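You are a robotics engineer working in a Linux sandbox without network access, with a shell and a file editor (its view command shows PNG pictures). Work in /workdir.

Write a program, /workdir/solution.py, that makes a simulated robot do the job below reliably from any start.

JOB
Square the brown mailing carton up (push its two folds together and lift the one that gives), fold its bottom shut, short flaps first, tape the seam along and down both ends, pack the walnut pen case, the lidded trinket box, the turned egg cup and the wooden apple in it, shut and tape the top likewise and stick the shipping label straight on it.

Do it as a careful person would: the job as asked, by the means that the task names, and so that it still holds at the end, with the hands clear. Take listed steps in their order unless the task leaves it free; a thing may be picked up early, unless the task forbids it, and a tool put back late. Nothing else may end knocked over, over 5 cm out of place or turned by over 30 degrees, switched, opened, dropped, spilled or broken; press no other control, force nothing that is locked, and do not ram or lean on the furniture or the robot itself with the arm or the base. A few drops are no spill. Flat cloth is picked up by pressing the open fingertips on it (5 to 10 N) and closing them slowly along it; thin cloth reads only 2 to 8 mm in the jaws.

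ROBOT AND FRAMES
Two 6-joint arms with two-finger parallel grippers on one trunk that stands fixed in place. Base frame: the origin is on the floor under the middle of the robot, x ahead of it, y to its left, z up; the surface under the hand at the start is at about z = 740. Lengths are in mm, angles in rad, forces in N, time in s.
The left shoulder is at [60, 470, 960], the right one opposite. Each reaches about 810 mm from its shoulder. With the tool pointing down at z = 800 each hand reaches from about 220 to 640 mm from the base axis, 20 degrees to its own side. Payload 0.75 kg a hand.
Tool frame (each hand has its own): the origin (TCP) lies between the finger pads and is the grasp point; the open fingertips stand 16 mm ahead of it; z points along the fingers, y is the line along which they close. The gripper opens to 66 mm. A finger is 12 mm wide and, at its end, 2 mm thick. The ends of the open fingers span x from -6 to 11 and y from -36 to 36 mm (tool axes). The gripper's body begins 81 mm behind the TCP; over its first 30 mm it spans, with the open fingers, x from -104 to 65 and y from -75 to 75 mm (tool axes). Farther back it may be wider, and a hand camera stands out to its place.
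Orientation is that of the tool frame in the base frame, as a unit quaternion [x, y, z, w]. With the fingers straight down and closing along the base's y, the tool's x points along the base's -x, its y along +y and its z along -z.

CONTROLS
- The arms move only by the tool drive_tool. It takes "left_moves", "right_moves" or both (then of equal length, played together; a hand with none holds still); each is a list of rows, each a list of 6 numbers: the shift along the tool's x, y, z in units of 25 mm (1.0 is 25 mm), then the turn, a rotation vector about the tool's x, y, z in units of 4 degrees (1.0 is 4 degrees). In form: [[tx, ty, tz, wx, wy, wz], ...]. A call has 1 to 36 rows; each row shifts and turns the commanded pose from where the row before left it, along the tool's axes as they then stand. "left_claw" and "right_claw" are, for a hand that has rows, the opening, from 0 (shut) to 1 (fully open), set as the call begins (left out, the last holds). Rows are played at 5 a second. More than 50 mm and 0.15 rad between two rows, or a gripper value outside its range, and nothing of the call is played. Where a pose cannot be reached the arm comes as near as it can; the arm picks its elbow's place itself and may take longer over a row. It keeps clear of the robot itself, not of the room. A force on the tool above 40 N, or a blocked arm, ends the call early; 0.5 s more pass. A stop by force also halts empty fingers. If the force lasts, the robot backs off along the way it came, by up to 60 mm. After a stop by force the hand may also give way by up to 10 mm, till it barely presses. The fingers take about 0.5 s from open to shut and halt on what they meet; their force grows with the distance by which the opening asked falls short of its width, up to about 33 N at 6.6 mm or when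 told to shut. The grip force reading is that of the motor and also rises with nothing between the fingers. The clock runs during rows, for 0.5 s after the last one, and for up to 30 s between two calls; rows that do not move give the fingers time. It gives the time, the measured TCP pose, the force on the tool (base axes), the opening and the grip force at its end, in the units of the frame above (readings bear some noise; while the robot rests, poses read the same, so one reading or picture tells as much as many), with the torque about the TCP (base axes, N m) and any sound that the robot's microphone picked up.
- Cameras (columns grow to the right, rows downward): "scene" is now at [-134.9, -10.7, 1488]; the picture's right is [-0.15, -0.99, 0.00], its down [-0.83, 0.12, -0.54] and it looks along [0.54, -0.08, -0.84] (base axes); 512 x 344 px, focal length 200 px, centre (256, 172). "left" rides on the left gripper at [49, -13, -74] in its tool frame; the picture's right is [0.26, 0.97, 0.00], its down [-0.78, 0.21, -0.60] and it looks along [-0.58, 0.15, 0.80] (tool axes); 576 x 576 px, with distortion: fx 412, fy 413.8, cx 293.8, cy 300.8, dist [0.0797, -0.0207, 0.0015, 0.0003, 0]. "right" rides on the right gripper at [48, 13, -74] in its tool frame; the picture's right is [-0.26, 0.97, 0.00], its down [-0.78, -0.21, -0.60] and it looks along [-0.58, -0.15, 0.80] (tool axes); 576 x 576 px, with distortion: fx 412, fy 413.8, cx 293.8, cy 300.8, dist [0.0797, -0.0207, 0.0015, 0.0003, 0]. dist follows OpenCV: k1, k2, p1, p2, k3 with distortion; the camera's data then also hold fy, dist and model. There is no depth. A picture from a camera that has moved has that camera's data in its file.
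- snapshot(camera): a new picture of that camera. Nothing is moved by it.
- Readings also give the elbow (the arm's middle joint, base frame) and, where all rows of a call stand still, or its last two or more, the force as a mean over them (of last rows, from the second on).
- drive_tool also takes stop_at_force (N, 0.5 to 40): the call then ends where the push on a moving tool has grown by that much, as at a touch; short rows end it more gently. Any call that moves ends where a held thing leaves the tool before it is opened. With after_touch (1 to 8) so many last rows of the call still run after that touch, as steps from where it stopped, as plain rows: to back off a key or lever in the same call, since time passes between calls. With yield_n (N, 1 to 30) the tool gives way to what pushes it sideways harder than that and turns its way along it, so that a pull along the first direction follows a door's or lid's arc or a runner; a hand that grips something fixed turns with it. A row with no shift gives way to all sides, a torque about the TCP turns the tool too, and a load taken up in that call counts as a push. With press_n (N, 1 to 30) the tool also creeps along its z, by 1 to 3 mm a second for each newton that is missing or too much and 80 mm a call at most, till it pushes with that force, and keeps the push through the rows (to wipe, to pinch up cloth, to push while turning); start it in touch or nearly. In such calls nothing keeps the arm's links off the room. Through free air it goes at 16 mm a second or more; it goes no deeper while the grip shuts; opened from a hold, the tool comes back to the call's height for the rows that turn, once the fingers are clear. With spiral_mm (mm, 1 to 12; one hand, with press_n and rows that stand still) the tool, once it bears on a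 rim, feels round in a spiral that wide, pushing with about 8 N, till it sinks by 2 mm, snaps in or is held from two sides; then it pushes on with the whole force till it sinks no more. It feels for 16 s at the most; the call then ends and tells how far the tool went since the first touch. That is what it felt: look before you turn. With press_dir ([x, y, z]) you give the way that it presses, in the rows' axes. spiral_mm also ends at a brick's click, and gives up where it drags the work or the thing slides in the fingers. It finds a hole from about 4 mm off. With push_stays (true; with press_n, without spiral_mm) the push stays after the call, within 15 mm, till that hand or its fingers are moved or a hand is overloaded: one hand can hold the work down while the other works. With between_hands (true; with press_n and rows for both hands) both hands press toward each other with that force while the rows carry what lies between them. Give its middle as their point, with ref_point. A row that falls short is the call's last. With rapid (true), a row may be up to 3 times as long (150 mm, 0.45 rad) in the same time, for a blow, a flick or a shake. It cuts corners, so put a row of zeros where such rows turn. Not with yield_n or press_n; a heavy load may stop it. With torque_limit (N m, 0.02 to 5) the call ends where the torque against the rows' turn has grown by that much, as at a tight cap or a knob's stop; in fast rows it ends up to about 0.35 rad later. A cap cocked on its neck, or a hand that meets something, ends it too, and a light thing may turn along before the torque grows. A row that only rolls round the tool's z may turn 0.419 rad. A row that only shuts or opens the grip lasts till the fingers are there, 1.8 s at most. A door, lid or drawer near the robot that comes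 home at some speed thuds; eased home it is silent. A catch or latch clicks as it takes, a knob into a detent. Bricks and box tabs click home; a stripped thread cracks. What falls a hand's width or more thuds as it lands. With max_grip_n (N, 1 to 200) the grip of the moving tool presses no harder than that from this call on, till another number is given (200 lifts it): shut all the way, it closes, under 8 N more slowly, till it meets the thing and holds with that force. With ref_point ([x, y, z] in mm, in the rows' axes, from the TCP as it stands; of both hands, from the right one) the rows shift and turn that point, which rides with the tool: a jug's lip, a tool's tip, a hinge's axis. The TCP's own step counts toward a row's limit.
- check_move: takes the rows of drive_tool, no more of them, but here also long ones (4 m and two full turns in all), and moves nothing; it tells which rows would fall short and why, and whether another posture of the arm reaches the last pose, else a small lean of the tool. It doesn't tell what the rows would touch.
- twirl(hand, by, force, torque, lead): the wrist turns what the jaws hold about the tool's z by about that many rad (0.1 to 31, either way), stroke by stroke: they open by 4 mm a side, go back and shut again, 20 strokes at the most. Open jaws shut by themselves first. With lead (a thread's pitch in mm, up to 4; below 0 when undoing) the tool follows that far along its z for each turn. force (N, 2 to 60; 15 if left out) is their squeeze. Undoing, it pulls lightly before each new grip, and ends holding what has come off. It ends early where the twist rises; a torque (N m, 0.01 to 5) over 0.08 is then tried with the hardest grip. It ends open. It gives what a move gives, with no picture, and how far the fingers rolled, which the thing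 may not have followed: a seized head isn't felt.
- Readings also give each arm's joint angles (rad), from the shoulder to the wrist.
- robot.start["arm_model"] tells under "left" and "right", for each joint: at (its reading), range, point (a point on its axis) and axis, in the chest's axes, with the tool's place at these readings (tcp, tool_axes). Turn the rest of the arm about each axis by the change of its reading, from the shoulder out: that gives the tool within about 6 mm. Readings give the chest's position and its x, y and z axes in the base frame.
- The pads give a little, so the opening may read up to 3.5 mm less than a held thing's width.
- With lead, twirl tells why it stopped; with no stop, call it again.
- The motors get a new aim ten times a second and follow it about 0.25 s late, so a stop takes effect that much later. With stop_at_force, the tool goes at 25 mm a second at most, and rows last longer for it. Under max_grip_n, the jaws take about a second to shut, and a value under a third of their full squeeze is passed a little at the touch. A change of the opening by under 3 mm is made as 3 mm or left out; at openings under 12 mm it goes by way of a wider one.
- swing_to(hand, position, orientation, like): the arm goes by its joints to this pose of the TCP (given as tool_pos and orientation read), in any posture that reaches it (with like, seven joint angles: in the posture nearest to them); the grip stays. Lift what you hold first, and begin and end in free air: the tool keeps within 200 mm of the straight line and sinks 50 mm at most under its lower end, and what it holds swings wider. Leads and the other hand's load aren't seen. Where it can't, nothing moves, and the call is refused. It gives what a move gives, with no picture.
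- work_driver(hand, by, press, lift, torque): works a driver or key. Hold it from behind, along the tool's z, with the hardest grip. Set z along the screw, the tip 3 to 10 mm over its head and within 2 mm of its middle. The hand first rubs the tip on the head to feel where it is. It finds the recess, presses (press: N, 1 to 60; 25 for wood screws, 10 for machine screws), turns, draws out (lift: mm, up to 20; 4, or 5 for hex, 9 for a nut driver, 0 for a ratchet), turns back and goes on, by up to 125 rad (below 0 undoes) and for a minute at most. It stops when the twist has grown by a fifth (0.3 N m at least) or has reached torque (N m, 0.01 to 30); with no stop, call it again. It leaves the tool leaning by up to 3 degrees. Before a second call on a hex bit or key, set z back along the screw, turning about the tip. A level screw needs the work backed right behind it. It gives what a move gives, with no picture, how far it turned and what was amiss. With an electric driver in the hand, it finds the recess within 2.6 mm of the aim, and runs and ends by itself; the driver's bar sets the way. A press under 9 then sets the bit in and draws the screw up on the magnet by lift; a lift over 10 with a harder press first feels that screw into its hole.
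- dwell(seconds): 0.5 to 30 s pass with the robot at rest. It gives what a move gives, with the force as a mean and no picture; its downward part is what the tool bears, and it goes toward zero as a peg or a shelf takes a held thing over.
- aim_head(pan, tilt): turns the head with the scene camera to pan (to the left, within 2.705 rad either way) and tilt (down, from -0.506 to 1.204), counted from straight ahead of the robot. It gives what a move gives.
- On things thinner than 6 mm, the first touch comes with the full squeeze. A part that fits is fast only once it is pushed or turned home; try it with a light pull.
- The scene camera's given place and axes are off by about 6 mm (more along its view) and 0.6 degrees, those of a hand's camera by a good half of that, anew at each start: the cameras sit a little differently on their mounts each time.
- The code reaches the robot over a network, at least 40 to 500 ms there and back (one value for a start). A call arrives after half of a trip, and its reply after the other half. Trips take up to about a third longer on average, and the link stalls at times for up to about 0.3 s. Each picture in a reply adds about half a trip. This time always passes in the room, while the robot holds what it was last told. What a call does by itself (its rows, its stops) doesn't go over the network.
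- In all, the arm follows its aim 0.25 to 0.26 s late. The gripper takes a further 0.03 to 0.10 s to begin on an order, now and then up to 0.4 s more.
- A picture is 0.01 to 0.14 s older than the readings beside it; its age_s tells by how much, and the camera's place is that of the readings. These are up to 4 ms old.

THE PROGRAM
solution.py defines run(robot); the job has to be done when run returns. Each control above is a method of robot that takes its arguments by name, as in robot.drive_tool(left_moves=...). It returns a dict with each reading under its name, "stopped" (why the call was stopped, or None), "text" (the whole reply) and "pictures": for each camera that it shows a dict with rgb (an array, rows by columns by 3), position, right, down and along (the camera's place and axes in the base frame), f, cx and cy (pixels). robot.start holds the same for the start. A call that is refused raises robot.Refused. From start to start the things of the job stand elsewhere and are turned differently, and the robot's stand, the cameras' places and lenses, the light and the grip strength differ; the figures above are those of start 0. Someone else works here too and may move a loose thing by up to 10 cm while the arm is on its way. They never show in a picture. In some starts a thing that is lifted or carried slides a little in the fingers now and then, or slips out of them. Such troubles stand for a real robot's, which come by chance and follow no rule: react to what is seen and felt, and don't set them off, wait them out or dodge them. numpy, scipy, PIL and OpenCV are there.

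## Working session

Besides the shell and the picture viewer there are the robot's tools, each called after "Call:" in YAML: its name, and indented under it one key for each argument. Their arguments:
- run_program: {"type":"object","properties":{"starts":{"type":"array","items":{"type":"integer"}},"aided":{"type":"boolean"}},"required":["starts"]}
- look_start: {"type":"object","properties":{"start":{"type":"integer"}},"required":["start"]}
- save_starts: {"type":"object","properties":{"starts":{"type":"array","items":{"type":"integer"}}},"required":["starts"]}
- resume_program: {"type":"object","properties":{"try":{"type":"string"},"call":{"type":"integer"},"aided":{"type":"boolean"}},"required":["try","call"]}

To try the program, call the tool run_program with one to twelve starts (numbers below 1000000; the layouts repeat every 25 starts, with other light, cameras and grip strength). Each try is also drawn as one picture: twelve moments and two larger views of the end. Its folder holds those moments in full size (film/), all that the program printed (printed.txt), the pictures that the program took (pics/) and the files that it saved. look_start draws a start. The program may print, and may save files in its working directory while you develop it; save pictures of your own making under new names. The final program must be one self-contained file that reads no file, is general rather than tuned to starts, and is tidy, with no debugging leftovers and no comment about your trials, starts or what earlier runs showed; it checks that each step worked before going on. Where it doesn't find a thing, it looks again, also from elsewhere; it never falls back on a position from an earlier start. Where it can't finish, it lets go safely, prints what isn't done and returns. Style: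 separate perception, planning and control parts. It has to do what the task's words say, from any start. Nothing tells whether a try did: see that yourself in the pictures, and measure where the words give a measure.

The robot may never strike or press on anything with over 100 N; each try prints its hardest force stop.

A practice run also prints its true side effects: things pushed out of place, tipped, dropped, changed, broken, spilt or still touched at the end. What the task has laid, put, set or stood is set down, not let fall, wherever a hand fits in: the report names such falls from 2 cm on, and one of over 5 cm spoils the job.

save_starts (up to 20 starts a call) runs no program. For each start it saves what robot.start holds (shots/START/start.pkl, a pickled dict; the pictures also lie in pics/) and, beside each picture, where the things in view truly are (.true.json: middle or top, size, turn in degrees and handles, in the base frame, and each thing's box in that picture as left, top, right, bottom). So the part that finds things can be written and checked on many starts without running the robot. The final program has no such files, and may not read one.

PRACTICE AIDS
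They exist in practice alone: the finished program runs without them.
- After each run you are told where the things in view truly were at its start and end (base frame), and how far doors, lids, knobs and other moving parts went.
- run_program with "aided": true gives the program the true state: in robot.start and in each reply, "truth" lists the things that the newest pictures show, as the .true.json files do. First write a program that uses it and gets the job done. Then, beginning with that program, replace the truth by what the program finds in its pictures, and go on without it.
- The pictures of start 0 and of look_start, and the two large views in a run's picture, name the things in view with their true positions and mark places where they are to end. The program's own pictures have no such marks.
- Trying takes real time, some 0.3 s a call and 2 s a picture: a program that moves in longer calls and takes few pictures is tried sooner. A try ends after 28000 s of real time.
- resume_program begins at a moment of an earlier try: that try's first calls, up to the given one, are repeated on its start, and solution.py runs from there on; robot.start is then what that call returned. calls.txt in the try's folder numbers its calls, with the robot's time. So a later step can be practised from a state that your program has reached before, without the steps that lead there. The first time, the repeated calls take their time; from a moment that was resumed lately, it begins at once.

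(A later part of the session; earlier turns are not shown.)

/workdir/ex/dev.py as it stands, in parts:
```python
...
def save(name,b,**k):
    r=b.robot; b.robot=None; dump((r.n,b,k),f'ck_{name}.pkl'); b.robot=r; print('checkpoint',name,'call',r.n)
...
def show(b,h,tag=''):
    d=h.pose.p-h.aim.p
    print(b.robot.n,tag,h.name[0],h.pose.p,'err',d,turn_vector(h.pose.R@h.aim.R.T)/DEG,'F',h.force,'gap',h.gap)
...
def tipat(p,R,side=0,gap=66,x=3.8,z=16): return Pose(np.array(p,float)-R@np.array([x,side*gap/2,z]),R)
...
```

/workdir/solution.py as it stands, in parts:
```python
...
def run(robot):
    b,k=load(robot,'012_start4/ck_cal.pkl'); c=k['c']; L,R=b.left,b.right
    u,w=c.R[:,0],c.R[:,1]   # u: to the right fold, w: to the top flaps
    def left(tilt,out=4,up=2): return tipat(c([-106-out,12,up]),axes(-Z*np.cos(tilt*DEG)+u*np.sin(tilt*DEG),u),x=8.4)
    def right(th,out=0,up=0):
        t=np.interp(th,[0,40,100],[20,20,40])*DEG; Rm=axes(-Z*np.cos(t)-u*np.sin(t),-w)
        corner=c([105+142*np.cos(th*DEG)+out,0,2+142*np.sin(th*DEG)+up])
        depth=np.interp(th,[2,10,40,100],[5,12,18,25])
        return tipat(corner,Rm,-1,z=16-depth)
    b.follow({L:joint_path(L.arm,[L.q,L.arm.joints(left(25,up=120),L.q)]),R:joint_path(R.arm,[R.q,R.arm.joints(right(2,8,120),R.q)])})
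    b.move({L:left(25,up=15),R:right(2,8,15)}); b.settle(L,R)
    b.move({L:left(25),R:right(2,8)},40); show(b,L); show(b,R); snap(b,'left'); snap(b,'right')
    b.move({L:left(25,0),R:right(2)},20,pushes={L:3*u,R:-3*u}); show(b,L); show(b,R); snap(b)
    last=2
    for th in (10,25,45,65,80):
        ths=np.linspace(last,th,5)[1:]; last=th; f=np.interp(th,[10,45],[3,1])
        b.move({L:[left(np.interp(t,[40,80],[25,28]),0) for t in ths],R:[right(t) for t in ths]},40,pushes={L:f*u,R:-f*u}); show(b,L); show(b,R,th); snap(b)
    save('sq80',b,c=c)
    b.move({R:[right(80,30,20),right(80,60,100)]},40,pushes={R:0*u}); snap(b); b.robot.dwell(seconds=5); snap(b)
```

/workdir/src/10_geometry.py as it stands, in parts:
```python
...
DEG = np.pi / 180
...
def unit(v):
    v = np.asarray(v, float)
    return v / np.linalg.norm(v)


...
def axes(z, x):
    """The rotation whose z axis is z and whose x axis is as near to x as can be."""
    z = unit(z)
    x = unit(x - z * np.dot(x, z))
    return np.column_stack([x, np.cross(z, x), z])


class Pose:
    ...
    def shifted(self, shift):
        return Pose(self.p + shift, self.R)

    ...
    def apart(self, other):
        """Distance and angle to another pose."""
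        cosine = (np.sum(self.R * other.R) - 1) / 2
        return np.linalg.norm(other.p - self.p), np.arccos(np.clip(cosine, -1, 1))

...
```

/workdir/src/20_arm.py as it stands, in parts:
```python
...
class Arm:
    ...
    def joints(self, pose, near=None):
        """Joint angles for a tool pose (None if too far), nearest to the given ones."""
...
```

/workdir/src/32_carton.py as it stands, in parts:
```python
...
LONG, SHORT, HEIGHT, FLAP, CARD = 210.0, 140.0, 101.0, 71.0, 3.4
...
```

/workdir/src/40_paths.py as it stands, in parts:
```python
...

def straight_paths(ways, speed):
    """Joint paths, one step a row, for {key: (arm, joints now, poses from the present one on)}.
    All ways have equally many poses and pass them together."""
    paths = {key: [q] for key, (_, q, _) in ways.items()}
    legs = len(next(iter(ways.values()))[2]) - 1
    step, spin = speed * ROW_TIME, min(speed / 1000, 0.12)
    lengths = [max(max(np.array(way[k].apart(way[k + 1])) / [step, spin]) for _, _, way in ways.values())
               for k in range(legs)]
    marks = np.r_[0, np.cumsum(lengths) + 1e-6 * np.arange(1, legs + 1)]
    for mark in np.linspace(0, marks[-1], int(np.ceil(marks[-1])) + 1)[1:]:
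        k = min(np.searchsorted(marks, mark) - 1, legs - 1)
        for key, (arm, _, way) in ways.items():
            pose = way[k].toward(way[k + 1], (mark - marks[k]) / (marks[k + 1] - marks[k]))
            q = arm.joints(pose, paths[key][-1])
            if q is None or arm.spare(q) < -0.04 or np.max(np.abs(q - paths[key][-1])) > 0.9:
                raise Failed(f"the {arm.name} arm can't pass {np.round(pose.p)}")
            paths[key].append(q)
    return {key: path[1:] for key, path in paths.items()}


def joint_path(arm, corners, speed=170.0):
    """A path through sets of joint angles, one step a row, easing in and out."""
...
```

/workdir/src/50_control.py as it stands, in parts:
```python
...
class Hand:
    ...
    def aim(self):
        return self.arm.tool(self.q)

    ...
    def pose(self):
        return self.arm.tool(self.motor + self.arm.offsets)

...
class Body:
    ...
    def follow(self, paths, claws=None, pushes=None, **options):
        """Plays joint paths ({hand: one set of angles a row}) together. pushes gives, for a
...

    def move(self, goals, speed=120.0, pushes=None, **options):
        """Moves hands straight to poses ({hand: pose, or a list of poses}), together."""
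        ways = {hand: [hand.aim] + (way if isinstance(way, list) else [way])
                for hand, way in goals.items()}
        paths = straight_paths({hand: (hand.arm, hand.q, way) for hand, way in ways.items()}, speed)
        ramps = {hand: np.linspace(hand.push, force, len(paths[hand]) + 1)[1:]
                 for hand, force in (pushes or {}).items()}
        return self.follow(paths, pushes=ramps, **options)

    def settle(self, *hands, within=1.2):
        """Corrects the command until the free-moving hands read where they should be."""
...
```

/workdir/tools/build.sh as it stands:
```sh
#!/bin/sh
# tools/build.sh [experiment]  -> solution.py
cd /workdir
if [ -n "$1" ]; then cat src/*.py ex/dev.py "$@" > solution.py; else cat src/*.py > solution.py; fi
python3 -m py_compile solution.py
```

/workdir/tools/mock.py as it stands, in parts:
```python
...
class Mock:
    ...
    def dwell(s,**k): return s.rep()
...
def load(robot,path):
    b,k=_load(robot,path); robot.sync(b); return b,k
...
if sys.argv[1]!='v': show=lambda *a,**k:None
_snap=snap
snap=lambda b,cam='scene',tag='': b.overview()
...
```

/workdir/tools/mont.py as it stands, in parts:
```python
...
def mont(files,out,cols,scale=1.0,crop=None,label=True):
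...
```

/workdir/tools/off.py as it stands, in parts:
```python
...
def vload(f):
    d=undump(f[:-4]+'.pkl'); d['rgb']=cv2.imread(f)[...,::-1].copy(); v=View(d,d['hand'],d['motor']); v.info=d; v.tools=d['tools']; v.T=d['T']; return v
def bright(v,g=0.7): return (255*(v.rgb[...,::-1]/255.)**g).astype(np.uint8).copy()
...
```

Call:
resume_program:
  try: "012_start4"
  call: 38
  aided: true

```text
start 4: the program ran to its end; ended at 130 s after 25 calls; force stops 0; side effects: none; picture: runs/013_start4/film.png
truly, at the start (base frame, mm): brown mailing carton middle [405.0, -150.0, 742.0], turned -90.0 degrees; walnut pen case middle [667.0, -227.0, 753.0], turned -71.0 degrees; brown mailing carton inside top [360.0, -150.0, 813.0], turned -90.0 degrees; lidded trinket box middle [514.0, 12.0, 761.0], turned -66.0 degrees; turned egg cup middle [420.0, 12.0, 761.0], turned 89.0 degrees; wooden apple middle [360.0, 170.0, 760.0], turned -154.0 degrees; shipping label middle [598.0, 80.0, 815.0], turned -90.0 degrees; brown mailing carton front bottom flap middle [319.0, -150.0, 742.0], turned to 0.0 degrees (shut 90.0, open 0.0); brown mailing carton back bottom flap middle [319.0, -290.0, 751.0], turned to 0.0 degrees (shut 90.0, open 0.0); brown mailing carton back wall middle [405.0, -290.0, 751.0], turned to 178.0 degrees (shut 90.0, open 0.0); brown mailing carton left bottom flap middle [323.0, -115.0, 748.0], turned to 0.0 degrees (shut 90.0, open 0.0); brown mailing carton left wall middle [405.0, -115.0, 748.0], turned to 2.0 degrees (shut 90.0, open 0.0); brown mailing carton front top flap middle [491.0, -150.0, 742.0], turned to 0.0 degrees (shut 90.0, open 0.0); brown mailing carton back top flap middle [491.0, -290.0, 751.0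], turned to 0.0 degrees (shut 90.0, open 0.0); brown mailing carton left top flap middle [487.0, -115.0, 748.0], turned to 0.0 degrees (shut 90.0, open 0.0); red tape gun middle [434.0, -526.0, 769.0], turned 10.0 degrees
truly, at the end (base frame, mm): brown mailing carton middle [413.0, -154.0, 742.0], turned -89.0 degrees; walnut pen case middle [667.0, -227.0, 753.0], turned -71.0 degrees; brown mailing carton inside top [368.0, -155.0, 814.0], turned -89.0 degrees; lidded trinket box middle [514.0, 12.0, 761.0], turned -66.0 degrees; turned egg cup middle [420.0, 12.0, 761.0], turned 89.0 degrees; wooden apple middle [360.0, 170.0, 760.0], turned -154.0 degrees; shipping label middle [598.0, 80.0, 815.0], turned -90.0 degrees; brown mailing carton left wall middle [412.0, -119.0, 748.0], turned to 2.0 degrees (shut 90.0, open 0.0); brown mailing carton left top flap middle [495.0, -118.0, 748.0], turned to 0.3 degrees (shut 90.0, open 0.0); brown mailing carton left bottom flap middle [330.0, -121.0, 748.0], turned to 0.3 degrees (shut 90.0, open 0.0); brown mailing carton front top flap middle [499.0, -153.0, 742.0], turned to -0.0 degrees (shut 90.0, open 0.0); brown mailing carton front bottom flap middle [327.0, -156.0, 742.0], turned to 0.2 degrees (shut 90.0, open 0.0); label feeder middle [631.0, 80.0, 777.0], turned -90.0 degrees; brown mailing carton back wall middle [416.0, -294.0, 751.0], turned to 178.0 degrees (shut 90.0, open 0.0); brown mailing carton back bottom flap middle [329.0, -296.0, 750.0], turned to 0.3 degrees (shut 90.0, open 0.0); brown mailing carton back top flap middle [502.0, -293.0, 750.0], turned to 0.4 degrees (shut 90.0, open 0.0)
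truly, parts that move: brown mailing carton front bottom flap turns from 90 (shut) to 0 (open) degrees: 0 at the start, 0 to 0.2 on the way, 0.2 at the end; brown mailing carton back bottom flap turns from 90 (shut) to 0 (open) degrees: 0 at the start, 0 to 0.3 on the way, 0.3 at the end; brown mailing carton back wall turns from 90 (shut) to 0 (open) degrees: 178 at the start, 178 to 178 on the way, 178 at the end; brown mailing carton left bottom flap turns from 90 (shut) to 0 (open) degrees: 0 at the start, 0 to 0.3 on the way, 0.3 at the end; brown mailing carton left wall turns from 90 (shut) to 0 (open) degrees: 2 at the start, 2 to 2 on the way, 2 at the end; brown mailing carton front top flap turns from 90 (shut) to 0 (open) degrees: 0 at the start, 0 to 0.1 on the way, -0 at the end; brown mailing carton back top flap turns from 90 (shut) to 0 (open) degrees: 0 at the start, 0 to 0.4 on the way, 0.4 at the end; brown mailing carton left top flap turns from 90 (shut) to 0 (open) degrees: 0 at the start, 0 to 0.3 on the way, 0.3 at the end
=178 fbf=0 ftf=0 lbf=0 ltf=0 lw=2 ('c', [405.0, -150.0, 742.0], -90.0, 0) ('red tape gun', [434.0, -526.0, 769.0], 10.0, 0)
48  l [423.4 -27.1 755.4] err [0.4 0.  2.4] [ 0.1 -0.3 -0.1] F [-4.7  8.   3.1] gap 66.1
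48  r [ 416.6 -365.5  767.4] err [-2.5  1.7 -1.1] [ 0.   0.1 -0.2] F [-2.8 -3.6  0.6] gap 66.1
49 snap scene  bbf=0 btf=0 bw=178 fbf=0 ftf=0 lbf=0 ltf=0 lw=2 ('c', [406.0, -151.0, 743.0], -90.0, 0) ('red tape gun', [434.0, -526.0, 769.0], 10.0, 0)
50  l [423.5 -27.  755.3] err [0.6 0.  2.3] [ 0.1 -0.1  0.2] F [-3.8  7.6  2.9] gap 66.1
50 10 r [ 419.1 -365.5  781.9] err [ 0.1 -2.8  0.2] [ 0.2 -0.1 -0.1] F [-0.2 -3.6 -3.2] gap 66.1
51 snap scene  bbf=0 btf=0 bw=178 fbf=0 ftf=0 lbf=0 ltf=0 lw=2 ('c', [407.0, -151.0, 747.0], -90.0, 2) ('red tape gun', [434.0, -526.0, 769.0], 10.0, 0)
52  l [424.  -26.7 755.2] err [1.1 0.3 2.2] [ 0.1 -0.   0.3] F [-4.6  7.4  3.5] gap 65.7
52 25 r [ 422.5 -362.4  814. ] err [  3.7 -11.9  -0.2] [-0.2 -0.6 -1. ] F [-0.7 -6.5 -1.6] gap 66.1
53 snap scene  bbf=0 btf=0 bw=178 fbf=0 ftf=0 lbf=0 ltf=0 lw=2 ('c', [408.0, -150.0, 757.0], -89.0, 8) ('red tape gun', [434.0, -526.0, 769.0], 10.0, 0)
54  l [426.6 -23.2 755.1] err [3.6 3.8 2.2] [-0.1  0.1  0.7] F [0.  4.  6.8] gap 65.7
54 45 r [ 428.6 -352.5  853.2] err [ 10.1 -31.2   1. ] [-1.1 -1.1 -2.8] F [ -1.4 -15.2   1.2] gap 66.1
55 snap scene  bbf=0 btf=0 bw=178 fbf=0 ftf=0 lbf=0 ltf=0 lw=2 ('c', [411.0, -145.0, 768.0], -89.0, 14) ('red tape gun', [434.0, -526.0, 769.0], 10.0, 0)
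56  l [425.3 -25.9 756.3] err [2.3 0.9 3.8] [-0.1 -0.2  0.3] F [ 3.6 -3.4 -1.7] gap 66.1
56 65 r [ 417.2 -280.   883.9] err [-0.8  1.1  1.9] [ 0.3 -0.4 -0.1] F [ 0.6 -0.3 -2.8] gap 66.1
57 snap scene  bbf=0 btf=0 bw=178 fbf=0 ftf=0 lbf=0 ltf=0 lw=2 ('c', [413.0, -138.0, 794.0], -89.0, 30) ('red tape gun', [434.0, -526.0, 769.0], 10.0, 0)
58  l [429.9 -20.7 756. ] err [6.9 5.8 3.8] [ 0.1 -0.5  0.3] F [3.1 1.4 1.1] gap 66.1
58 80 r [ 425.6 -259.3  896.9] err [  8.1 -13.3   2.5] [-0.4 -1.  -1.2] F [ -3.1 -10.4   6.3] gap 66.1
59 snap scene  bbf=0 btf=0 bw=178 fbf=0 ftf=0 lbf=0 ltf=0 lw=2 ('c', [418.0, -130.0, 798.0], -89.0, 33) ('red tape gun', [434.0, -526.0, 769.0], 10.0, 0)
checkpoint sq80 call 59
61 snap scene  bbf=0 btf=0 bw=178 fbf=0 ftf=-0 lbf=0 ltf=0 lw=2 ('c', [413.0, -154.0, 742.0], -89.0, 0) ('red tape gun', [434.0, -526.0, 769.0], 10.0, 0)
63 snap scene  bbf=0 btf=0 bw=178 fbf=0 ftf=-0 lbf=0 ltf=0 lw=2 ('c', [413.0, -154.0, 742.0], -89.0, 0) ('red tape gun', [434.0, -526.0, 769.0], 10.0, 0)
```

```bash
cd /workdir && cat > tmp/a.py <<'EOF'
exec(open('/workdir/tools/off.py').read())
fs=sorted(glob.glob('runs/013_start4/v/*_left.png'))+sorted(glob.glob('runs/013_start4/v/*_right.png'))
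ims=[bright(vload(f),0.6)[60:460] for f in fs]
F=sorted(glob.glob('runs/013_start4/film/*.png')); print(F, cv2.imread(F[0]).shape)
im=cv2.imread(F[9]); ims.append(cv2.resize(im,(int(im.shape[1]*400/im.shape[0]),400)))
mont(ims,'tmp/m.png',3,0.85)
EOF
python3 tmp/a.py && echo ok
```

```text
['runs/013_start4/film/00_0s.png', 'runs/013_start4/film/01_20s.png', 'runs/013_start4/film/02_37s.png', 'runs/013_start4/film/03_52s.png', 'runs/013_start4/film/04_65s.png', 'runs/013_start4/film/05_79s.png', 'runs/013_start4/film/06_100s.png', 'runs/013_start4/film/07_108s.png', 'runs/013_start4/film/08_111s.png', 'runs/013_start4/film/09_117s.png', 'runs/013_start4/film/10_123s.png', 'runs/013_start4/film/11_130s.png'] (400, 640, 3)
ok
```

View /workdir/tmp/m.png

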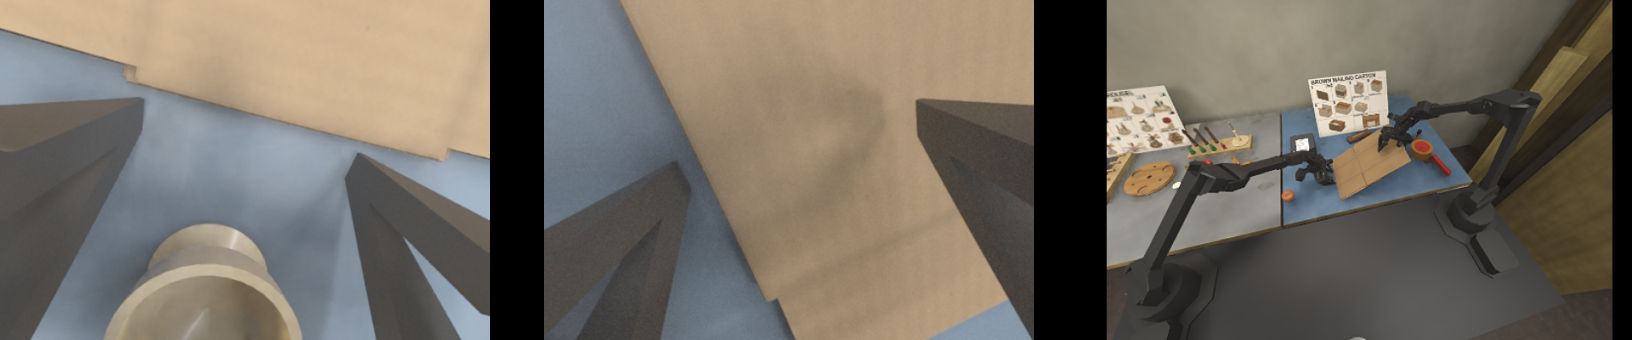

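```bash
cd /workdir && cat > ex/e6.py <<'EOF'
def run(robot):
    b,k=load(robot,'012_start4/ck_cal.pkl'); c=k['c']; L,R=b.left,b.right
    u,w=c.R[:,0],c.R[:,1]   # u: to the right fold, w: to the top flaps
    def left(tilt,out=4,up=0): return tipat(c([-106-out,0,up]),axes(-Z*np.cos(tilt*DEG)+u*np.sin(tilt*DEG),u),x=8.4)
    def right(th,out=0,up=0):
        t=np.interp(th,[0,40,100],[12,20,40])*DEG; Rm=axes(-Z*np.cos(t)-u*np.sin(t),-w)
        corner=c([105+142*np.cos(th*DEG)+out,0,2+142*np.sin(th*DEG)+up])
        depth=np.interp(th,[2,10,40,100],[5,8,15,25])
        return tipat(corner,Rm,-1,z=16-depth)
    b.follow({L:joint_path(L.arm,[L.q,L.arm.joints(left(20,up=120),L.q)]),R:joint_path(R.arm,[R.q,R.arm.joints(right(2,8,120),R.q)])})
    b.move({L:left(20,up=15),R:right(2,8,15)}); b.settle(L,R)
    b.move({L:left(20),R:right(2,8)},40); save('folds',b,c=c)
    for f,th in ((4,2),(12,2),(18,2),(24,2),(24,4),(28,6),(28,9),(28,12)):
        b.move({L:[left(20,0)]*6,R:[right(th)]*6},20,pushes={L:f*u-3*Z,R:-f*u}); show(b,L); show(b,R,(f,th)); snap(b)
        if b.robot.T['c left wall']['now']>8: break
    b.move({L:[left(20,0)]*6,R:[right(th+8)]*6},20,pushes={L:6*u-3*Z,R:-6*u}); show(b,L); show(b,R); snap(b)
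EOF
python3 - <<'EOF'
s=open('/workdir/src/40_paths.py').read()
s=s.replace("lengths = [max(max(np.array(way[k].apart(way[k + 1])) / [step, spin]) for _, _, way in ways.values())\n               for k in range(legs)]","lengths = [max(max(np.array(way[k].apart(way[k + 1])) / [step, spin]) for _, _, way in ways.values())\n               for k in range(legs)]\n    lengths = np.maximum(lengths, least / legs)").replace("def straight_paths(ways, speed):","def straight_paths(ways, speed, least=1):")
open('/workdir/src/40_paths.py','w').write(s)
s=open('/workdir/src/50_control.py').read()
s=s.replace("def move(self, goals, speed=120.0, pushes=None, **options):","def move(self, goals, speed=120.0, pushes=None, rows=1, **options):").replace("ways.items()}, speed)","ways.items()}, speed, rows)")
open('/workdir/src/50_control.py','w').write(s)
s=open('/workdir/ex/e6.py').read()
s=s.replace("[left(20,0)]*6","left(20,0)").replace("[right(th)]*6","right(th)").replace("[right(th+8)]*6","right(th+8)").replace("},20,pushes","},20,rows=6,pushes")
open('/workdir/ex/e6.py','w').write(s)
EOF
tools/build.sh ex/e6.py && python3 tools/mock.py
```

```text
checkpoint folds call 45Traceback (most recent call last):
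  File "/workdir/tools/mock.py", line 48, in <module>
    m=Mock(); run(m); print('mock ok, time',m.t)
              ~~~^^^
  File "<string>", line 826, in run
KeyError: 'c left wall'
```

Call:
resume_program:
  try: "012_start4"
  call: 38
  aided: true

```text
start 4: the program ran to its end; ended at 128 s after 24 calls; force stops 0; side effects: order carton right is still touched; order carton left is still touched; picture: runs/014_start4/film.png
truly, at the start (base frame, mm): brown mailing carton middle [405.0, -150.0, 742.0], turned -90.0 degrees; walnut pen case middle [667.0, -227.0, 753.0], turned -71.0 degrees; brown mailing carton inside top [360.0, -150.0, 813.0], turned -90.0 degrees; lidded trinket box middle [514.0, 12.0, 761.0], turned -66.0 degrees; turned egg cup middle [420.0, 12.0, 761.0], turned 89.0 degrees; wooden apple middle [360.0, 170.0, 760.0], turned -154.0 degrees; shipping label middle [598.0, 80.0, 815.0], turned -90.0 degrees; brown mailing carton front bottom flap middle [319.0, -150.0, 742.0], turned to 0.0 degrees (shut 90.0, open 0.0); brown mailing carton back bottom flap middle [319.0, -290.0, 751.0], turned to 0.0 degrees (shut 90.0, open 0.0); brown mailing carton back wall middle [405.0, -290.0, 751.0], turned to 178.0 degrees (shut 90.0, open 0.0); brown mailing carton left bottom flap middle [323.0, -115.0, 748.0], turned to 0.0 degrees (shut 90.0, open 0.0); brown mailing carton left wall middle [405.0, -115.0, 748.0], turned to 2.0 degrees (shut 90.0, open 0.0); brown mailing carton front top flap middle [491.0, -150.0, 742.0], turned to 0.0 degrees (shut 90.0, open 0.0); brown mailing carton back top flap middle [491.0, -290.0, 751.0], turned to 0.0 degrees (shut 90.0, open 0.0); brown mailing carton left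 top flap middle [487.0, -115.0, 748.0], turned to 0.0 degrees (shut 90.0, open 0.0); red tape gun middle [434.0, -526.0, 769.0], turned 10.0 degrees
truly, at the end (base frame, mm): walnut pen case middle [667.0, -227.0, 753.0], turned -71.0 degrees; brown mailing carton inside top [362.0, -143.0, 825.0], turned -89.0 degrees; wooden apple middle [360.0, 170.0, 760.0], turned -154.0 degrees; shipping label middle [598.0, 80.0, 815.0], turned -90.0 degrees; brown mailing carton back wall middle [410.0, -288.0, 779.0], turned to 178.0 degrees (shut 90.0, open 0.0); brown mailing carton left wall middle [407.0, -114.0, 756.0], turned to 2.0 degrees (shut 90.0, open 0.0); brown mailing carton left bottom flap middle [324.0, -116.0, 756.0], turned to 0.0 degrees (shut 90.0, open 0.0); brown mailing carton left top flap middle [489.0, -113.0, 756.0], turned to 0.0 degrees (shut 90.0, open 0.0); brown mailing carton back top flap middle [496.0, -286.0, 779.0], turned to 0.0 degrees (shut 90.0, open 0.0); brown mailing carton back bottom flap middle [323.0, -289.0, 779.0], turned to 0.0 degrees (shut 90.0, open 0.0); brown mailing carton front bottom flap middle [321.0, -152.0, 754.0], turned to 0.1 degrees (shut 90.0, open 0.0); red tape gun middle [434.0, -526.0, 769.0], turned 10.0 degrees; label feeder middle [631.0, 80.0, 777.0], turned -90.0 degrees; leaflet middle [819.0, -220.0, 873.0], turned -90.0 degrees
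truly, parts that move: brown mailing carton front bottom flap turns from 90 (shut) to 0 (open) degrees: 0 at the start, 0 to 0.1 on the way, 0.1 at the end; brown mailing carton back bottom flap turns from 90 (shut) to 0 (open) degrees: 0 at the start, 0 to 0 on the way, 0 at the end; brown mailing carton back wall turns from 90 (shut) to 0 (open) degrees: 178 at the start, 178 to 178 on the way, 178 at the end; brown mailing carton left bottom flap turns from 90 (shut) to 0 (open) degrees: 0 at the start, 0 to 0 on the way, 0 at the end; brown mailing carton left wall turns from 90 (shut) to 0 (open) degrees: 2 at the start, 2 to 2 on the way, 2 at the end; brown mailing carton front top flap turns from 90 (shut) to 0 (open) degrees: 0 at the start, 0 to 0 on the way, 0 at the end; brown mailing carton back top flap turns from 90 (shut) to 0 (open) degrees: 0 at the start, 0 to 0 on the way, 0 at the end; brown mailing carton left top flap turns from 90 (shut) to 0 (open) degrees: 0 at the start, 0 to 0 on the way, 0 at the end
checkpoint folds call 44
45  l [411.3 -27.5 755.4] err [0.3 0.8 3.2] [0.  0.1 0.1] F [-4.6 10.2  8.7] gap 65.7
45 (4, 2) r [ 419.7 -362.7  765.2] err [0.7 1.9 0.4] [ 0.2 -0.1  0. ] F [-1.9 -3.9  0.5] gap 66.1
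46 snap scene  bbf=0 btf=0 bw=178 fbf=0 lbf=0 ltf=0 lw=2 rbf=-0 rtf=-0 rw=2
47  l [411.7 -28.  755.4] err [0.7 0.3 3.2] [0.1 0.  0.4] F [-2.2 16.3 10.1] gap 65.7
47 (12, 2) r [ 421.  -363.1  765.3] err [2.  1.5 0.5] [ 0.2 -0.4  0.1] F [ -2.7 -11.7   1.6] gap 66.1
48 snap scene  bbf=0 btf=0 bw=178 fbf=0 lbf=0 ltf=0 lw=2 rbf=0 rtf=-0 rw=2
49  l [411.7 -28.  755.4] err [0.7 0.3 3.2] [0.1 0.  0.4] F [-6.3 26.1 10.8] gap 65.7
49 (18, 2) r [ 421.4 -363.3  765.2] err [2.4 1.3 0.4] [ 0.2 -0.5  0.3] F [ -1.5 -17.2   0.9] gap 66.1
50 snap scene  bbf=0 btf=0 bw=178 fbf=0 lbf=0 ltf=0 lw=2 rbf=0 rtf=-0 rw=2
51  l [411.7 -28.2 755.3] err [0.7 0.1 3.1] [0.1 0.1 0.6] F [-4.5 28.7 11. ] gap 65.7
51 (24, 2) r [ 421.9 -363.6  765.2] err [2.9 1.  0.4] [ 0.2 -0.5 -0.1] F [ -1.3 -21.4   0.3] gap 66.1
52 snap scene  bbf=0 btf=0 bw=178 fbf=0 lbf=0 ltf=0 lw=2 rbf=0 rtf=-0 rw=2
53  l [411.7 -28.1 755.3] err [0.7 0.2 3.1] [0.2 0.  0.4] F [-5.1 29.5 12.7] gap 65.7
53 (24, 4) r [ 421.  -363.5  769.6] err [2.  0.8 0.4] [-0.1 -0.2  0.5] F [  1.2 -24.2  -3.5] gap 66.1
54 snap scene  bbf=0 btf=0 bw=178 fbf=0 lbf=0 ltf=0 lw=2 rbf=0 rtf=-0 rw=2
55  l [411.8 -28.2 755.3] err [0.8 0.1 3.1] [0.2 0.  0.5] F [-3.1 31.4 14.7] gap 65.7
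55 (28, 6) r [ 421.7 -363.6  774. ] err [2.7 0.2 0.4] [-0.4 -0.4  0.7] F [  1.9 -27.4  -1.8] gap 66.1
56 snap scene  bbf=0 btf=0 bw=178 fbf=0 lbf=0 ltf=0 lw=2 rbf=0 rtf=-0 rw=2
57  l [411.8 -28.2 755.3] err [0.8 0.1 3.1] [0.2 0.1 0.7] F [-2.2 31.1 16.2] gap 65.7
57 (28, 9) r [ 422.8 -363.6  782.5] err [ 3.8 -0.9  2.3] [-0.4 -0.9  0.8] F [  2.2 -28.5  -2.3] gap 66.1
58 snap scene  bbf=0 btf=0 bw=178 fbf=0 lbf=0 ltf=0 lw=2 rbf=0 rtf=-0 rw=2
59  l [411.8 -28.3 755.3] err [ 0.8 -0.   3.1] [0.1 0.1 0.6] F [-2.3 31.  15.6] gap 65.7
59 (28, 12) r [ 421.8 -363.4  788.2] err [ 2.8 -2.1  1.1] [-0.3 -0.3  0.8] F [  0.3 -28.3  -1.2] gap 66.1
60 snap scene  bbf=0 btf=0 bw=178 fbf=0 lbf=0 ltf=0 lw=2 rbf=0 rtf=-0 rw=2
61  l [411.7 -28.2 755.2] err [0.7 0.1 3. ] [0.1 0.1 0.6] F [-2.3 10.7  9.9] gap 65.7
61  r [ 422.9 -361.7  805.9] err [ 4.  -6.   0.8] [-0.2 -0.3 -0. ] F [-0.5 -9.3 -0.9] gap 66.1
62 snap scene  bbf=0 btf=0 bw=178 fbf=0 lbf=0 ltf=0 lw=2 rbf=0 rtf=-0 rw=2
```

```bash
cd /workdir && cat > tools/last.sh <<'EOF'
#!/bin/sh
d=$(ls -d /workdir/runs/* | tail -1); sed -e "s/('red tape gun'[^)]*)//" -e 's/  */ /g' $d/printed.txt | head -${1:-40} | cut -c1-${2:-170}
EOF
chmod +x tools/last.sh; tools/last.sh 14
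```

```text
checkpoint folds call 44
45 l [411.3 -27.5 755.4] err [0.3 0.8 3.2] [0. 0.1 0.1] F [-4.6 10.2 8.7] gap 65.7
45 (4, 2) r [ 419.7 -362.7 765.2] err [0.7 1.9 0.4] [ 0.2 -0.1 0. ] F [-1.9 -3.9 0.5] gap 66.1
46 snap scene bbf=0 btf=0 bw=178 fbf=0 lbf=0 ltf=0 lw=2 rbf=-0 rtf=-0 rw=2
47 l [411.7 -28. 755.4] err [0.7 0.3 3.2] [0.1 0. 0.4] F [-2.2 16.3 10.1] gap 65.7
47 (12, 2) r [ 421. -363.1 765.3] err [2. 1.5 0.5] [ 0.2 -0.4 0.1] F [ -2.7 -11.7 1.6] gap 66.1
48 snap scene bbf=0 btf=0 bw=178 fbf=0 lbf=0 ltf=0 lw=2 rbf=0 rtf=-0 rw=2
49 l [411.7 -28. 755.4] err [0.7 0.3 3.2] [0.1 0. 0.4] F [-6.3 26.1 10.8] gap 65.7
49 (18, 2) r [ 421.4 -363.3 765.2] err [2.4 1.3 0.4] [ 0.2 -0.5 0.3] F [ -1.5 -17.2 0.9] gap 66.1
50 snap scene bbf=0 btf=0 bw=178 fbf=0 lbf=0 ltf=0 lw=2 rbf=0 rtf=-0 rw=2
51 l [411.7 -28.2 755.3] err [0.7 0.1 3.1] [0.1 0.1 0.6] F [-4.5 28.7 11. ] gap 65.7
51 (24, 2) r [ 421.9 -363.6 765.2] err [2.9 1. 0.4] [ 0.2 -0.5 -0.1] F [ -1.3 -21.4 0.3] gap 66.1
52 snap scene bbf=0 btf=0 bw=178 fbf=0 lbf=0 ltf=0 lw=2 rbf=0 rtf=-0 rw=2
53 l [411.7 -28.1 755.3] err [0.7 0.2 3.1] [0.2 0. 0.4] F [-5.1 29.5 12.7] gap 65.7
```

```bash
cd /workdir && sed -i "s/^_snap=snap/Tap.note=lambda s,rep: s.__dict__.__setitem__('T',__import__('collections').defaultdict(lambda:dict(now=0,n=-1,centre=[400,-150,800],yaw=-90,tilt=0)))\n_snap=snap/" tools/mock.py && cat > ex/e6.py <<'EOF'
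def run(robot):
    b,k=load(robot,'012_start4/ck_cal.pkl'); c=k['c']; L,R=b.left,b.right
    u,w=c.R[:,0],c.R[:,1]   # u: to the right fold, w: to the top flaps
    def left(t,h,out=0): return tipat(c([-106-out,0,h]),axes(-Z*np.cos(t*DEG)+u*np.sin(t*DEG),u),x=8.4)
    def right(t,h,out=0): return tipat(c([246+out,-8,h]),axes(-Z*np.cos(t*DEG)-u*np.sin(t*DEG),u),x=-0.8)
    b.follow({L:joint_path(L.arm,[L.q,L.arm.joints(left(20,120,8),L.q)]),R:joint_path(R.arm,[R.q,R.arm.joints(right(20,120,8),R.q)])})
    for tl,hl,tr,hr in ((27,3.5,10,1.5),(27,3.5,25,7.5),(27,3.5,20,3),(20,2.5,25,9),(10,1,10,1.5)):
        b.move({L:left(tl,15,8),R:right(tr,15,8)}); b.move({L:left(tl,hl,8),R:right(tr,hr+2,8)},40); b.move({L:left(tl,hl,3),R:right(tr,hr,3)},20); b.settle(R,within=0.6)
        b.move({L:left(tl,hl),R:right(tr,hr)},20,rows=8,pushes={L:26*u-2*Z,R:-26*u}); print(tl,hl,tr,hr,'tips',L.pose([8.4,0,16]),R.pose([-.8,0,16]))
        b.move({L:left(tl,hl),R:right(tr,hr+16)},12); print(R.pose([-.8,0,16]),L.force,R.force); snap(b)
        if b.robot.T['c left wall']['now']>3: break
        b.move({L:left(tl,hl),R:right(tr,hr)},20); b.move({L:left(tl,hl,8),R:right(tr,hr,8)},20,rows=5,pushes={L:0*u,R:0*u})
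    else: return
    b.move({L:left(tl,hl),R:right(tr,hr+30,-3)},20,rows=6,pushes={L:6*u-2*Z,R:-6*u}); print(R.pose([-.8,0,16]),L.force,R.force); snap(b)
EOF
tools/build.sh ex/e6.py && python3 tools/mock.py | tail -1
```

```text
mock ok, time 69.80000000000003
```

Call:
resume_program:
  try: "012_start4"
  call: 38
  aided: true

```text
start 4: the program ran to its end; ended at 114 s after 13 calls; force stops 0; side effects: order carton is still touched; order carton right is still touched; order carton left is still touched; order carton back is still touched; picture: runs/015_start4/film.png
truly, at the start (base frame, mm): brown mailing carton middle [405.0, -150.0, 742.0], turned -90.0 degrees; walnut pen case middle [667.0, -227.0, 753.0], turned -71.0 degrees; brown mailing carton inside top [360.0, -150.0, 813.0], turned -90.0 degrees; lidded trinket box middle [514.0, 12.0, 761.0], turned -66.0 degrees; turned egg cup middle [420.0, 12.0, 761.0], turned 89.0 degrees; wooden apple middle [360.0, 170.0, 760.0], turned -154.0 degrees; shipping label middle [598.0, 80.0, 815.0], turned -90.0 degrees; brown mailing carton front bottom flap middle [319.0, -150.0, 742.0], turned to 0.0 degrees (shut 90.0, open 0.0); brown mailing carton back bottom flap middle [319.0, -290.0, 751.0], turned to 0.0 degrees (shut 90.0, open 0.0); brown mailing carton back wall middle [405.0, -290.0, 751.0], turned to 178.0 degrees (shut 90.0, open 0.0); brown mailing carton left bottom flap middle [323.0, -115.0, 748.0], turned to 0.0 degrees (shut 90.0, open 0.0); brown mailing carton left wall middle [405.0, -115.0, 748.0], turned to 2.0 degrees (shut 90.0, open 0.0); brown mailing carton front top flap middle [491.0, -150.0, 742.0], turned to 0.0 degrees (shut 90.0, open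 0.0); brown mailing carton back top flap middle [491.0, -290.0, 751.0], turned to 0.0 degrees (shut 90.0, open 0.0); brown mailing carton left top flap middle [487.0, -115.0, 748.0], turned to 0.0 degrees (shut 90.0, open 0.0); red tape gun middle [434.0, -526.0, 769.0], turned 10.0 degrees
truly, at the end (base frame, mm): walnut pen case middle [667.0, -227.0, 753.0], turned -71.0 degrees; brown mailing carton inside top [360.0, -149.0, 817.0], turned -90.0 degrees; lidded trinket box middle [514.0, 12.0, 761.0], turned -66.0 degrees; turned egg cup middle [420.0, 12.0, 761.0], turned 89.0 degrees; wooden apple middle [360.0, 170.0, 760.0], turned -154.0 degrees; shipping label middle [598.0, 80.0, 815.0], turned -90.0 degrees; brown mailing carton right wall middle [404.0, -324.0, 761.0], turned to 11.6 degrees (shut 90.0, open 0.0); brown mailing carton left wall middle [405.0, -113.0, 762.0], turned to 11.6 degrees (shut 90.0, open 0.0); brown mailing carton right bottom flap middle [322.0, -324.0, 761.0], turned to -0.0 degrees (shut 90.0, open 0.0); brown mailing carton back wall middle [404.0, -287.0, 779.0], turned to 168.4 degrees (shut 90.0, open 0.0); brown mailing carton left top flap middle [487.0, -114.0, 762.0], turned to 0.0 degrees (shut 90.0, open 0.0); brown mailing carton left bottom flap middle [322.0, -113.0, 762.0], turned to 0.0 degrees (shut 90.0, open 0.0); red tape gun middle [434.0, -526.0, 769.0], turned 10.0 degrees; brown mailing carton back bottom flap middle [318.0, -287.0, 779.0], turned to 0.0 degrees (shut 90.0, open 0.0); brown mailing carton back top flap middle [490.0, -287.0, 778.0], turned to 0.0 degrees (shut 90.0, open 0.0); brown mailing carton front bottom flap middle [318.0, -150.0, 745.0], turned to 0.0 degrees (shut 90.0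, open 0.0)
truly, parts that move: brown mailing carton front bottom flap turns from 90 (shut) to 0 (open) degrees: 0 at the start, 0 to 0 on the way, 0 at the end; brown mailing carton back bottom flap turns from 90 (shut) to 0 (open) degrees: 0 at the start, 0 to 0 on the way, 0 at the end; brown mailing carton back wall turns from 90 (shut) to 0 (open) degrees: 178 at the start, 168.4 to 178 on the way, 168.4 at the end; brown mailing carton left bottom flap turns from 90 (shut) to 0 (open) degrees: 0 at the start, 0 to 0 on the way, 0 at the end; brown mailing carton left wall turns from 90 (shut) to 0 (open) degrees: 2 at the start, 2 to 11.6 on the way, 11.6 at the end; brown mailing carton front top flap turns from 90 (shut) to 0 (open) degrees: 0 at the start, 0 to 0 on the way, 0 at the end; brown mailing carton back top flap turns from 90 (shut) to 0 (open) degrees: 0 at the start, 0 to 0 on the way, 0 at the end; brown mailing carton left top flap turns from 90 (shut) to 0 (open) degrees: 0 at the start, 0 to 0 on the way, 0 at the end
27 3.5 10 1.5 tips [414.3 -41.5 744.7] [ 409.6 -395.7  741.8]
[ 407.  -394.7  758.1] [-3.6 30.   8. ] [  1.9 -24.   -1. ]
49 snap scene  bbf=0 btf=0 bw=172 lbf=0 ltf=0 lw=8 rbf=-0 rtf=0 rw=8 ('red tape gun', [434.0, -526.0, 769.0], 10.0, 0)
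[ 407.5 -392.1  771.9] [-0.7  7.7  2.7] [ 0.8 -7.  -1.1]
51 snap scene  bbf=0 btf=0 bw=168 lbf=0 ltf=0 lw=12 rbf=-0 rtf=0 rw=12 ('red tape gun', [434.0, -526.0, 769.0], 10.0, 0)
```

```bash
cd /workdir
cat > ex/e6.py <<'EOF'
def run(robot):
    b,k=load(robot,'012_start4/ck_cal.pkl'); c=k['c']; L,R=b.left,b.right
    u,w=c.R[:,0],c.R[:,1]   # u: to the right fold, w: to the top flaps
    def left(t,h,out=0): return tipat(c([-106-out,0,h]),axes(-Z*np.cos(t*DEG)+u*np.sin(t*DEG),u),x=8.4)
    def right(t,h,out=0): return tipat(c([246+out,-8,h]),axes(-Z*np.cos(t*DEG)-u*np.sin(t*DEG),u),x=-0.8)
    def arc(th): return right(np.interp(th,[10,60,110],[10,25,42]),140*np.sin(th*DEG)-np.interp(th,[2,60],[3.5,10]),140*(np.cos(th*DEG)-1)+np.interp(th,[2,40,90],[0,1,3]))
    b.follow({L:joint_path(L.arm,[L.q,L.arm.joints(left(20,120,8),L.q)]),R:joint_path(R.arm,[R.q,R.arm.joints(right(20,120,8),R.q)])})
    tl,hl,tr,hr=27,3.5,10,1.5
    b.move({L:left(tl,15,8),R:right(tr,15,8)}); b.move({L:left(tl,hl,8),R:right(tr,hr+2,8)},40); b.move({L:left(tl,hl,3),R:right(tr,hr,3)},20); b.settle(R,within=0.6)
    b.move({L:left(tl,hl),R:right(tr,hr)},20,rows=8,pushes={L:26*u-2*Z,R:-26*u})
    last=2
    for th,f in ((8,22),(25,8),(50,4),(82,2)):
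        ths=np.linspace(last,th,5)[1:]; last=th; d=unit(c.R@[210+140*np.cos(th*DEG),0,140*np.sin(th*DEG)])
        b.move({L:[left(tl,hl)]*4,R:[arc(t) for t in ths]},15 if th<10 else 40,pushes={L:f*u-2*Z,R:-f*d}); show(b,R,th); snap(b)
    save('sq80',b,c=c)
    b.move({R:[R.aim.shifted(40*u+20*Z),R.aim.shifted(90*u+80*Z)]},60,pushes={R:0*u}); snap(b); b.robot.dwell(seconds=10); snap(b)
EOF
tools/build.sh ex/e6.py && python3 tools/mock.py | tail -1
```

```text
mock ok, time 23.0
```

Call:
resume_program:
  try: "012_start4"
  call: 38
  aided: true

```text
start 4: the program ran to its end; ended at 133 s after 20 calls; force stops 0; side effects: order carton left is still touched; order carton left bottom is still touched; picture: runs/016_start4/film.png
truly, at the start (base frame, mm): brown mailing carton middle [405.0, -150.0, 742.0], turned -90.0 degrees; walnut pen case middle [667.0, -227.0, 753.0], turned -71.0 degrees; brown mailing carton inside top [360.0, -150.0, 813.0], turned -90.0 degrees; lidded trinket box middle [514.0, 12.0, 761.0], turned -66.0 degrees; turned egg cup middle [420.0, 12.0, 761.0], turned 89.0 degrees; wooden apple middle [360.0, 170.0, 760.0], turned -154.0 degrees; shipping label middle [598.0, 80.0, 815.0], turned -90.0 degrees; brown mailing carton front bottom flap middle [319.0, -150.0, 742.0], turned to 0.0 degrees (shut 90.0, open 0.0); brown mailing carton back bottom flap middle [319.0, -290.0, 751.0], turned to 0.0 degrees (shut 90.0, open 0.0); brown mailing carton back wall middle [405.0, -290.0, 751.0], turned to 178.0 degrees (shut 90.0, open 0.0); brown mailing carton left bottom flap middle [323.0, -115.0, 748.0], turned to 0.0 degrees (shut 90.0, open 0.0); brown mailing carton left wall middle [405.0, -115.0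, 748.0], turned to 2.0 degrees (shut 90.0, open 0.0); brown mailing carton front top flap middle [491.0, -150.0, 742.0], turned to 0.0 degrees (shut 90.0, open 0.0); brown mailing carton back top flap middle [491.0, -290.0, 751.0], turned to 0.0 degrees (shut 90.0, open 0.0); brown mailing carton left top flap middle [487.0, -115.0, 748.0], turned to 0.0 degrees (shut 90.0, open 0.0); red tape gun middle [434.0, -526.0, 769.0], turned 10.0 degrees
truly, at the end (base frame, mm): walnut pen case middle [667.0, -227.0, 753.0], turned -71.0 degrees; brown mailing carton inside top [360.0, -92.0, 813.0], turned -84.0 degrees; lidded trinket box middle [534.0, 43.0, 761.0], turned -64.0 degrees; turned egg cup middle [420.0, 40.0, 761.0], turned 93.0 degrees; wooden apple middle [360.0, 170.0, 760.0], turned -154.0 degrees; shipping label middle [598.0, 80.0, 815.0], turned -90.0 degrees; brown mailing carton left wall middle [400.0, -52.0, 748.0], turned to 2.0 degrees (shut 90.0, open 0.0); brown mailing carton left bottom flap middle [318.0, -61.0, 748.0], turned to 0.3 degrees (shut 90.0, open 0.0); brown mailing carton front bottom flap middle [318.0, -96.0, 742.0], turned to 0.0 degrees (shut 90.0, open 0.0); brown mailing carton left top flap middle [482.0, -44.0, 748.0], turned to 0.0 degrees (shut 90.0, open 0.0); brown mailing carton front top flap middle [490.0, -78.0, 742.0], turned to 0.1 degrees (shut 90.0, open 0.0); brown mailing carton back wall middle [418.0, -226.0, 751.0], turned to 178.0 degrees (shut 90.0, open 0.0); brown mailing carton back bottom flap middle [332.0, -235.0, 751.0], turned to 0.0 degrees (shut 90.0, open 0.0); brown mailing carton back top flap middle [504.0, -217.0, 751.0], turned to 0.0 degrees (shut 90.0, open 0.0); brown mailing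 carton right top flap middle [504.0, -253.0, 744.0], turned to -0.0 degrees (shut 90.0, open 0.0); red tape gun middle [434.0, -526.0, 769.0], turned 10.0 degrees
truly, parts that move: brown mailing carton front bottom flap turns from 90 (shut) to 0 (open) degrees: 0 at the start, 0 to 0 on the way, 0 at the end; brown mailing carton back bottom flap turns from 90 (shut) to 0 (open) degrees: 0 at the start, 0 to 0 on the way, 0 at the end; brown mailing carton back wall turns from 90 (shut) to 0 (open) degrees: 178 at the start, 178 to 178 on the way, 178 at the end; brown mailing carton left bottom flap turns from 90 (shut) to 0 (open) degrees: 0 at the start, 0 to 0.3 on the way, 0.3 at the end; brown mailing carton left wall turns from 90 (shut) to 0 (open) degrees: 2 at the start, 2 to 2 on the way, 2 at the end; brown mailing carton front top flap turns from 90 (shut) to 0 (open) degrees: 0 at the start, 0 to 0.1 on the way, 0.1 at the end; brown mailing carton back top flap turns from 90 (shut) to 0 (open) degrees: 0 at the start, 0 to 0 on the way, 0 at the end; brown mailing carton left top flap turns from 90 (shut) to 0 (open) degrees: 0 at the start, 0 to 0 on the way, 0 at the end
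47 8 r [ 398.  -354.9  771.6] err [-9.7 41.1  0.7] [1.2 0.1 4.5] F [ 0.5  0.  -2.2] gap 66.1
48 snap scene  bbf=0 bw=178 fbf=0 ftf=0 lbf=0 ltf=-0 lw=2 rbf=0 rtf=-0 rw=2
49 25 r [ 406.6 -368.7  810.7] err [-0.9 17.2  2.3] [ 0.6 -0.4  1.8] F [ 0.3  0.5 -2.5] gap 66.1
50 snap scene  bbf=0 bw=178 fbf=0 ftf=0 lbf=0 ltf=-0 lw=2 rbf=0 rtf=-0 rw=2
51 50 r [ 406.6 -342.7  855.1] err [-0.5  9.1  2.2] [ 0.5 -0.5  1.1] F [ 0.7  0.8 -2. ] gap 66.1
52 snap scene  bbf=0 bw=178 fbf=0 ftf=0 lbf=0 ltf=0 lw=2 rbf=0 rtf=-0 rw=2
53 82 r [ 405.1 -280.8  882.4] err [-1.1  4.3  0.7] [ 0.3 -0.1  0.4] F [-2.7  0.2  0.2] gap 66.1
54 snap scene  bbf=0 bw=178 fbf=0 ftf=0 lbf=0 ltf=0 lw=2 rbf=0 rtf=-0 rw=2
checkpoint sq80 call 54
56 snap scene  bbf=0 btf=0 bw=178 fbf=0 ftf=0 lbf=0 ltf=0 lw=2 rbf=0 rw=2
58 snap scene  bbf=0 btf=0 bw=178 fbf=0 ftf=0 lbf=0 ltf=0 lw=2 rbf=0 rw=2
```

```bash
cd /workdir && cat > ex/e6.py <<'EOF'
def run(robot):
    b,k=load(robot,'012_start4/ck_cal.pkl'); c=k['c']; L,R=b.left,b.right
    u,w=c.R[:,0],c.R[:,1]   # u: to the right fold, w: to the top flaps
    def left(t,h,out=0): return tipat(c([-106-out,-36,h]),axes(-Z*np.cos(t*DEG)+u*np.sin(t*DEG),-w),-1,4)
    def right(t,h,out=0): return tipat(c([246+out,-12,h]),axes(-Z*np.cos(t*DEG)-u*np.sin(t*DEG),u),x=-0.8)
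    def arc(th): return right(np.interp(th,[10,60,110],[10,25,42]),140*np.sin(th*DEG)-np.interp(th,[2,60],[3.5,10]),140*(np.cos(th*DEG)-1)+np.interp(th,[2,40,90],[0,1,3]))
    b.follow({L:joint_path(L.arm,[L.q,L.arm.joints(left(30,120,8),L.q)]),R:joint_path(R.arm,[R.q,R.arm.joints(right(20,120,8),R.q)])},claws={L:0})
    tl,hl,tr,hr=30,2,10,1.5
    b.move({L:left(tl,15,8),R:right(tr,15,8)}); b.move({L:left(tl,hl,8),R:right(tr,hr+2,8)},40); b.move({L:left(tl,hl,2),R:right(tr,hr,2)},20); b.settle(R,within=0.6)
    b.move({L:left(tl,hl,2)},rows=4,pushes={L:-8*Z}); show(b,L)
    b.move({L:left(tl,hl,2),R:right(tr,hr,-2)},20,rows=8,pushes={L:10*u-8*Z,R:-13*u}); show(b,L); show(b,R)
    last=2
    for th,f in ((6,13),(12,13),(25,8),(50,5),(78,3)):
        ths=np.linspace(last,th,5)[1:]; last=th; d=unit(c.R@[210+140*np.cos(th*DEG),0,140*np.sin(th*DEG)])
        b.move({L:[left(tl,hl,2)]*4,R:[arc(t) for t in ths]},15 if th<13 else 40,pushes={L:.8*f*u-8*Z,R:-f*d}); show(b,R,th); snap(b)
        if th>10 and b.robot.T['c left wall']['now']<3: return
    save('sq80',b,c=c)
    b.move({R:[R.aim.shifted(40*u+20*Z),R.aim.shifted(90*u+80*Z)]},60,pushes={R:0*u}); snap(b); b.robot.dwell(seconds=10); snap(b)
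EOF
tools/build.sh ex/e6.py && python3 tools/mock.py | tail -1
```

```text
mock ok, time 16.799999999999997
```

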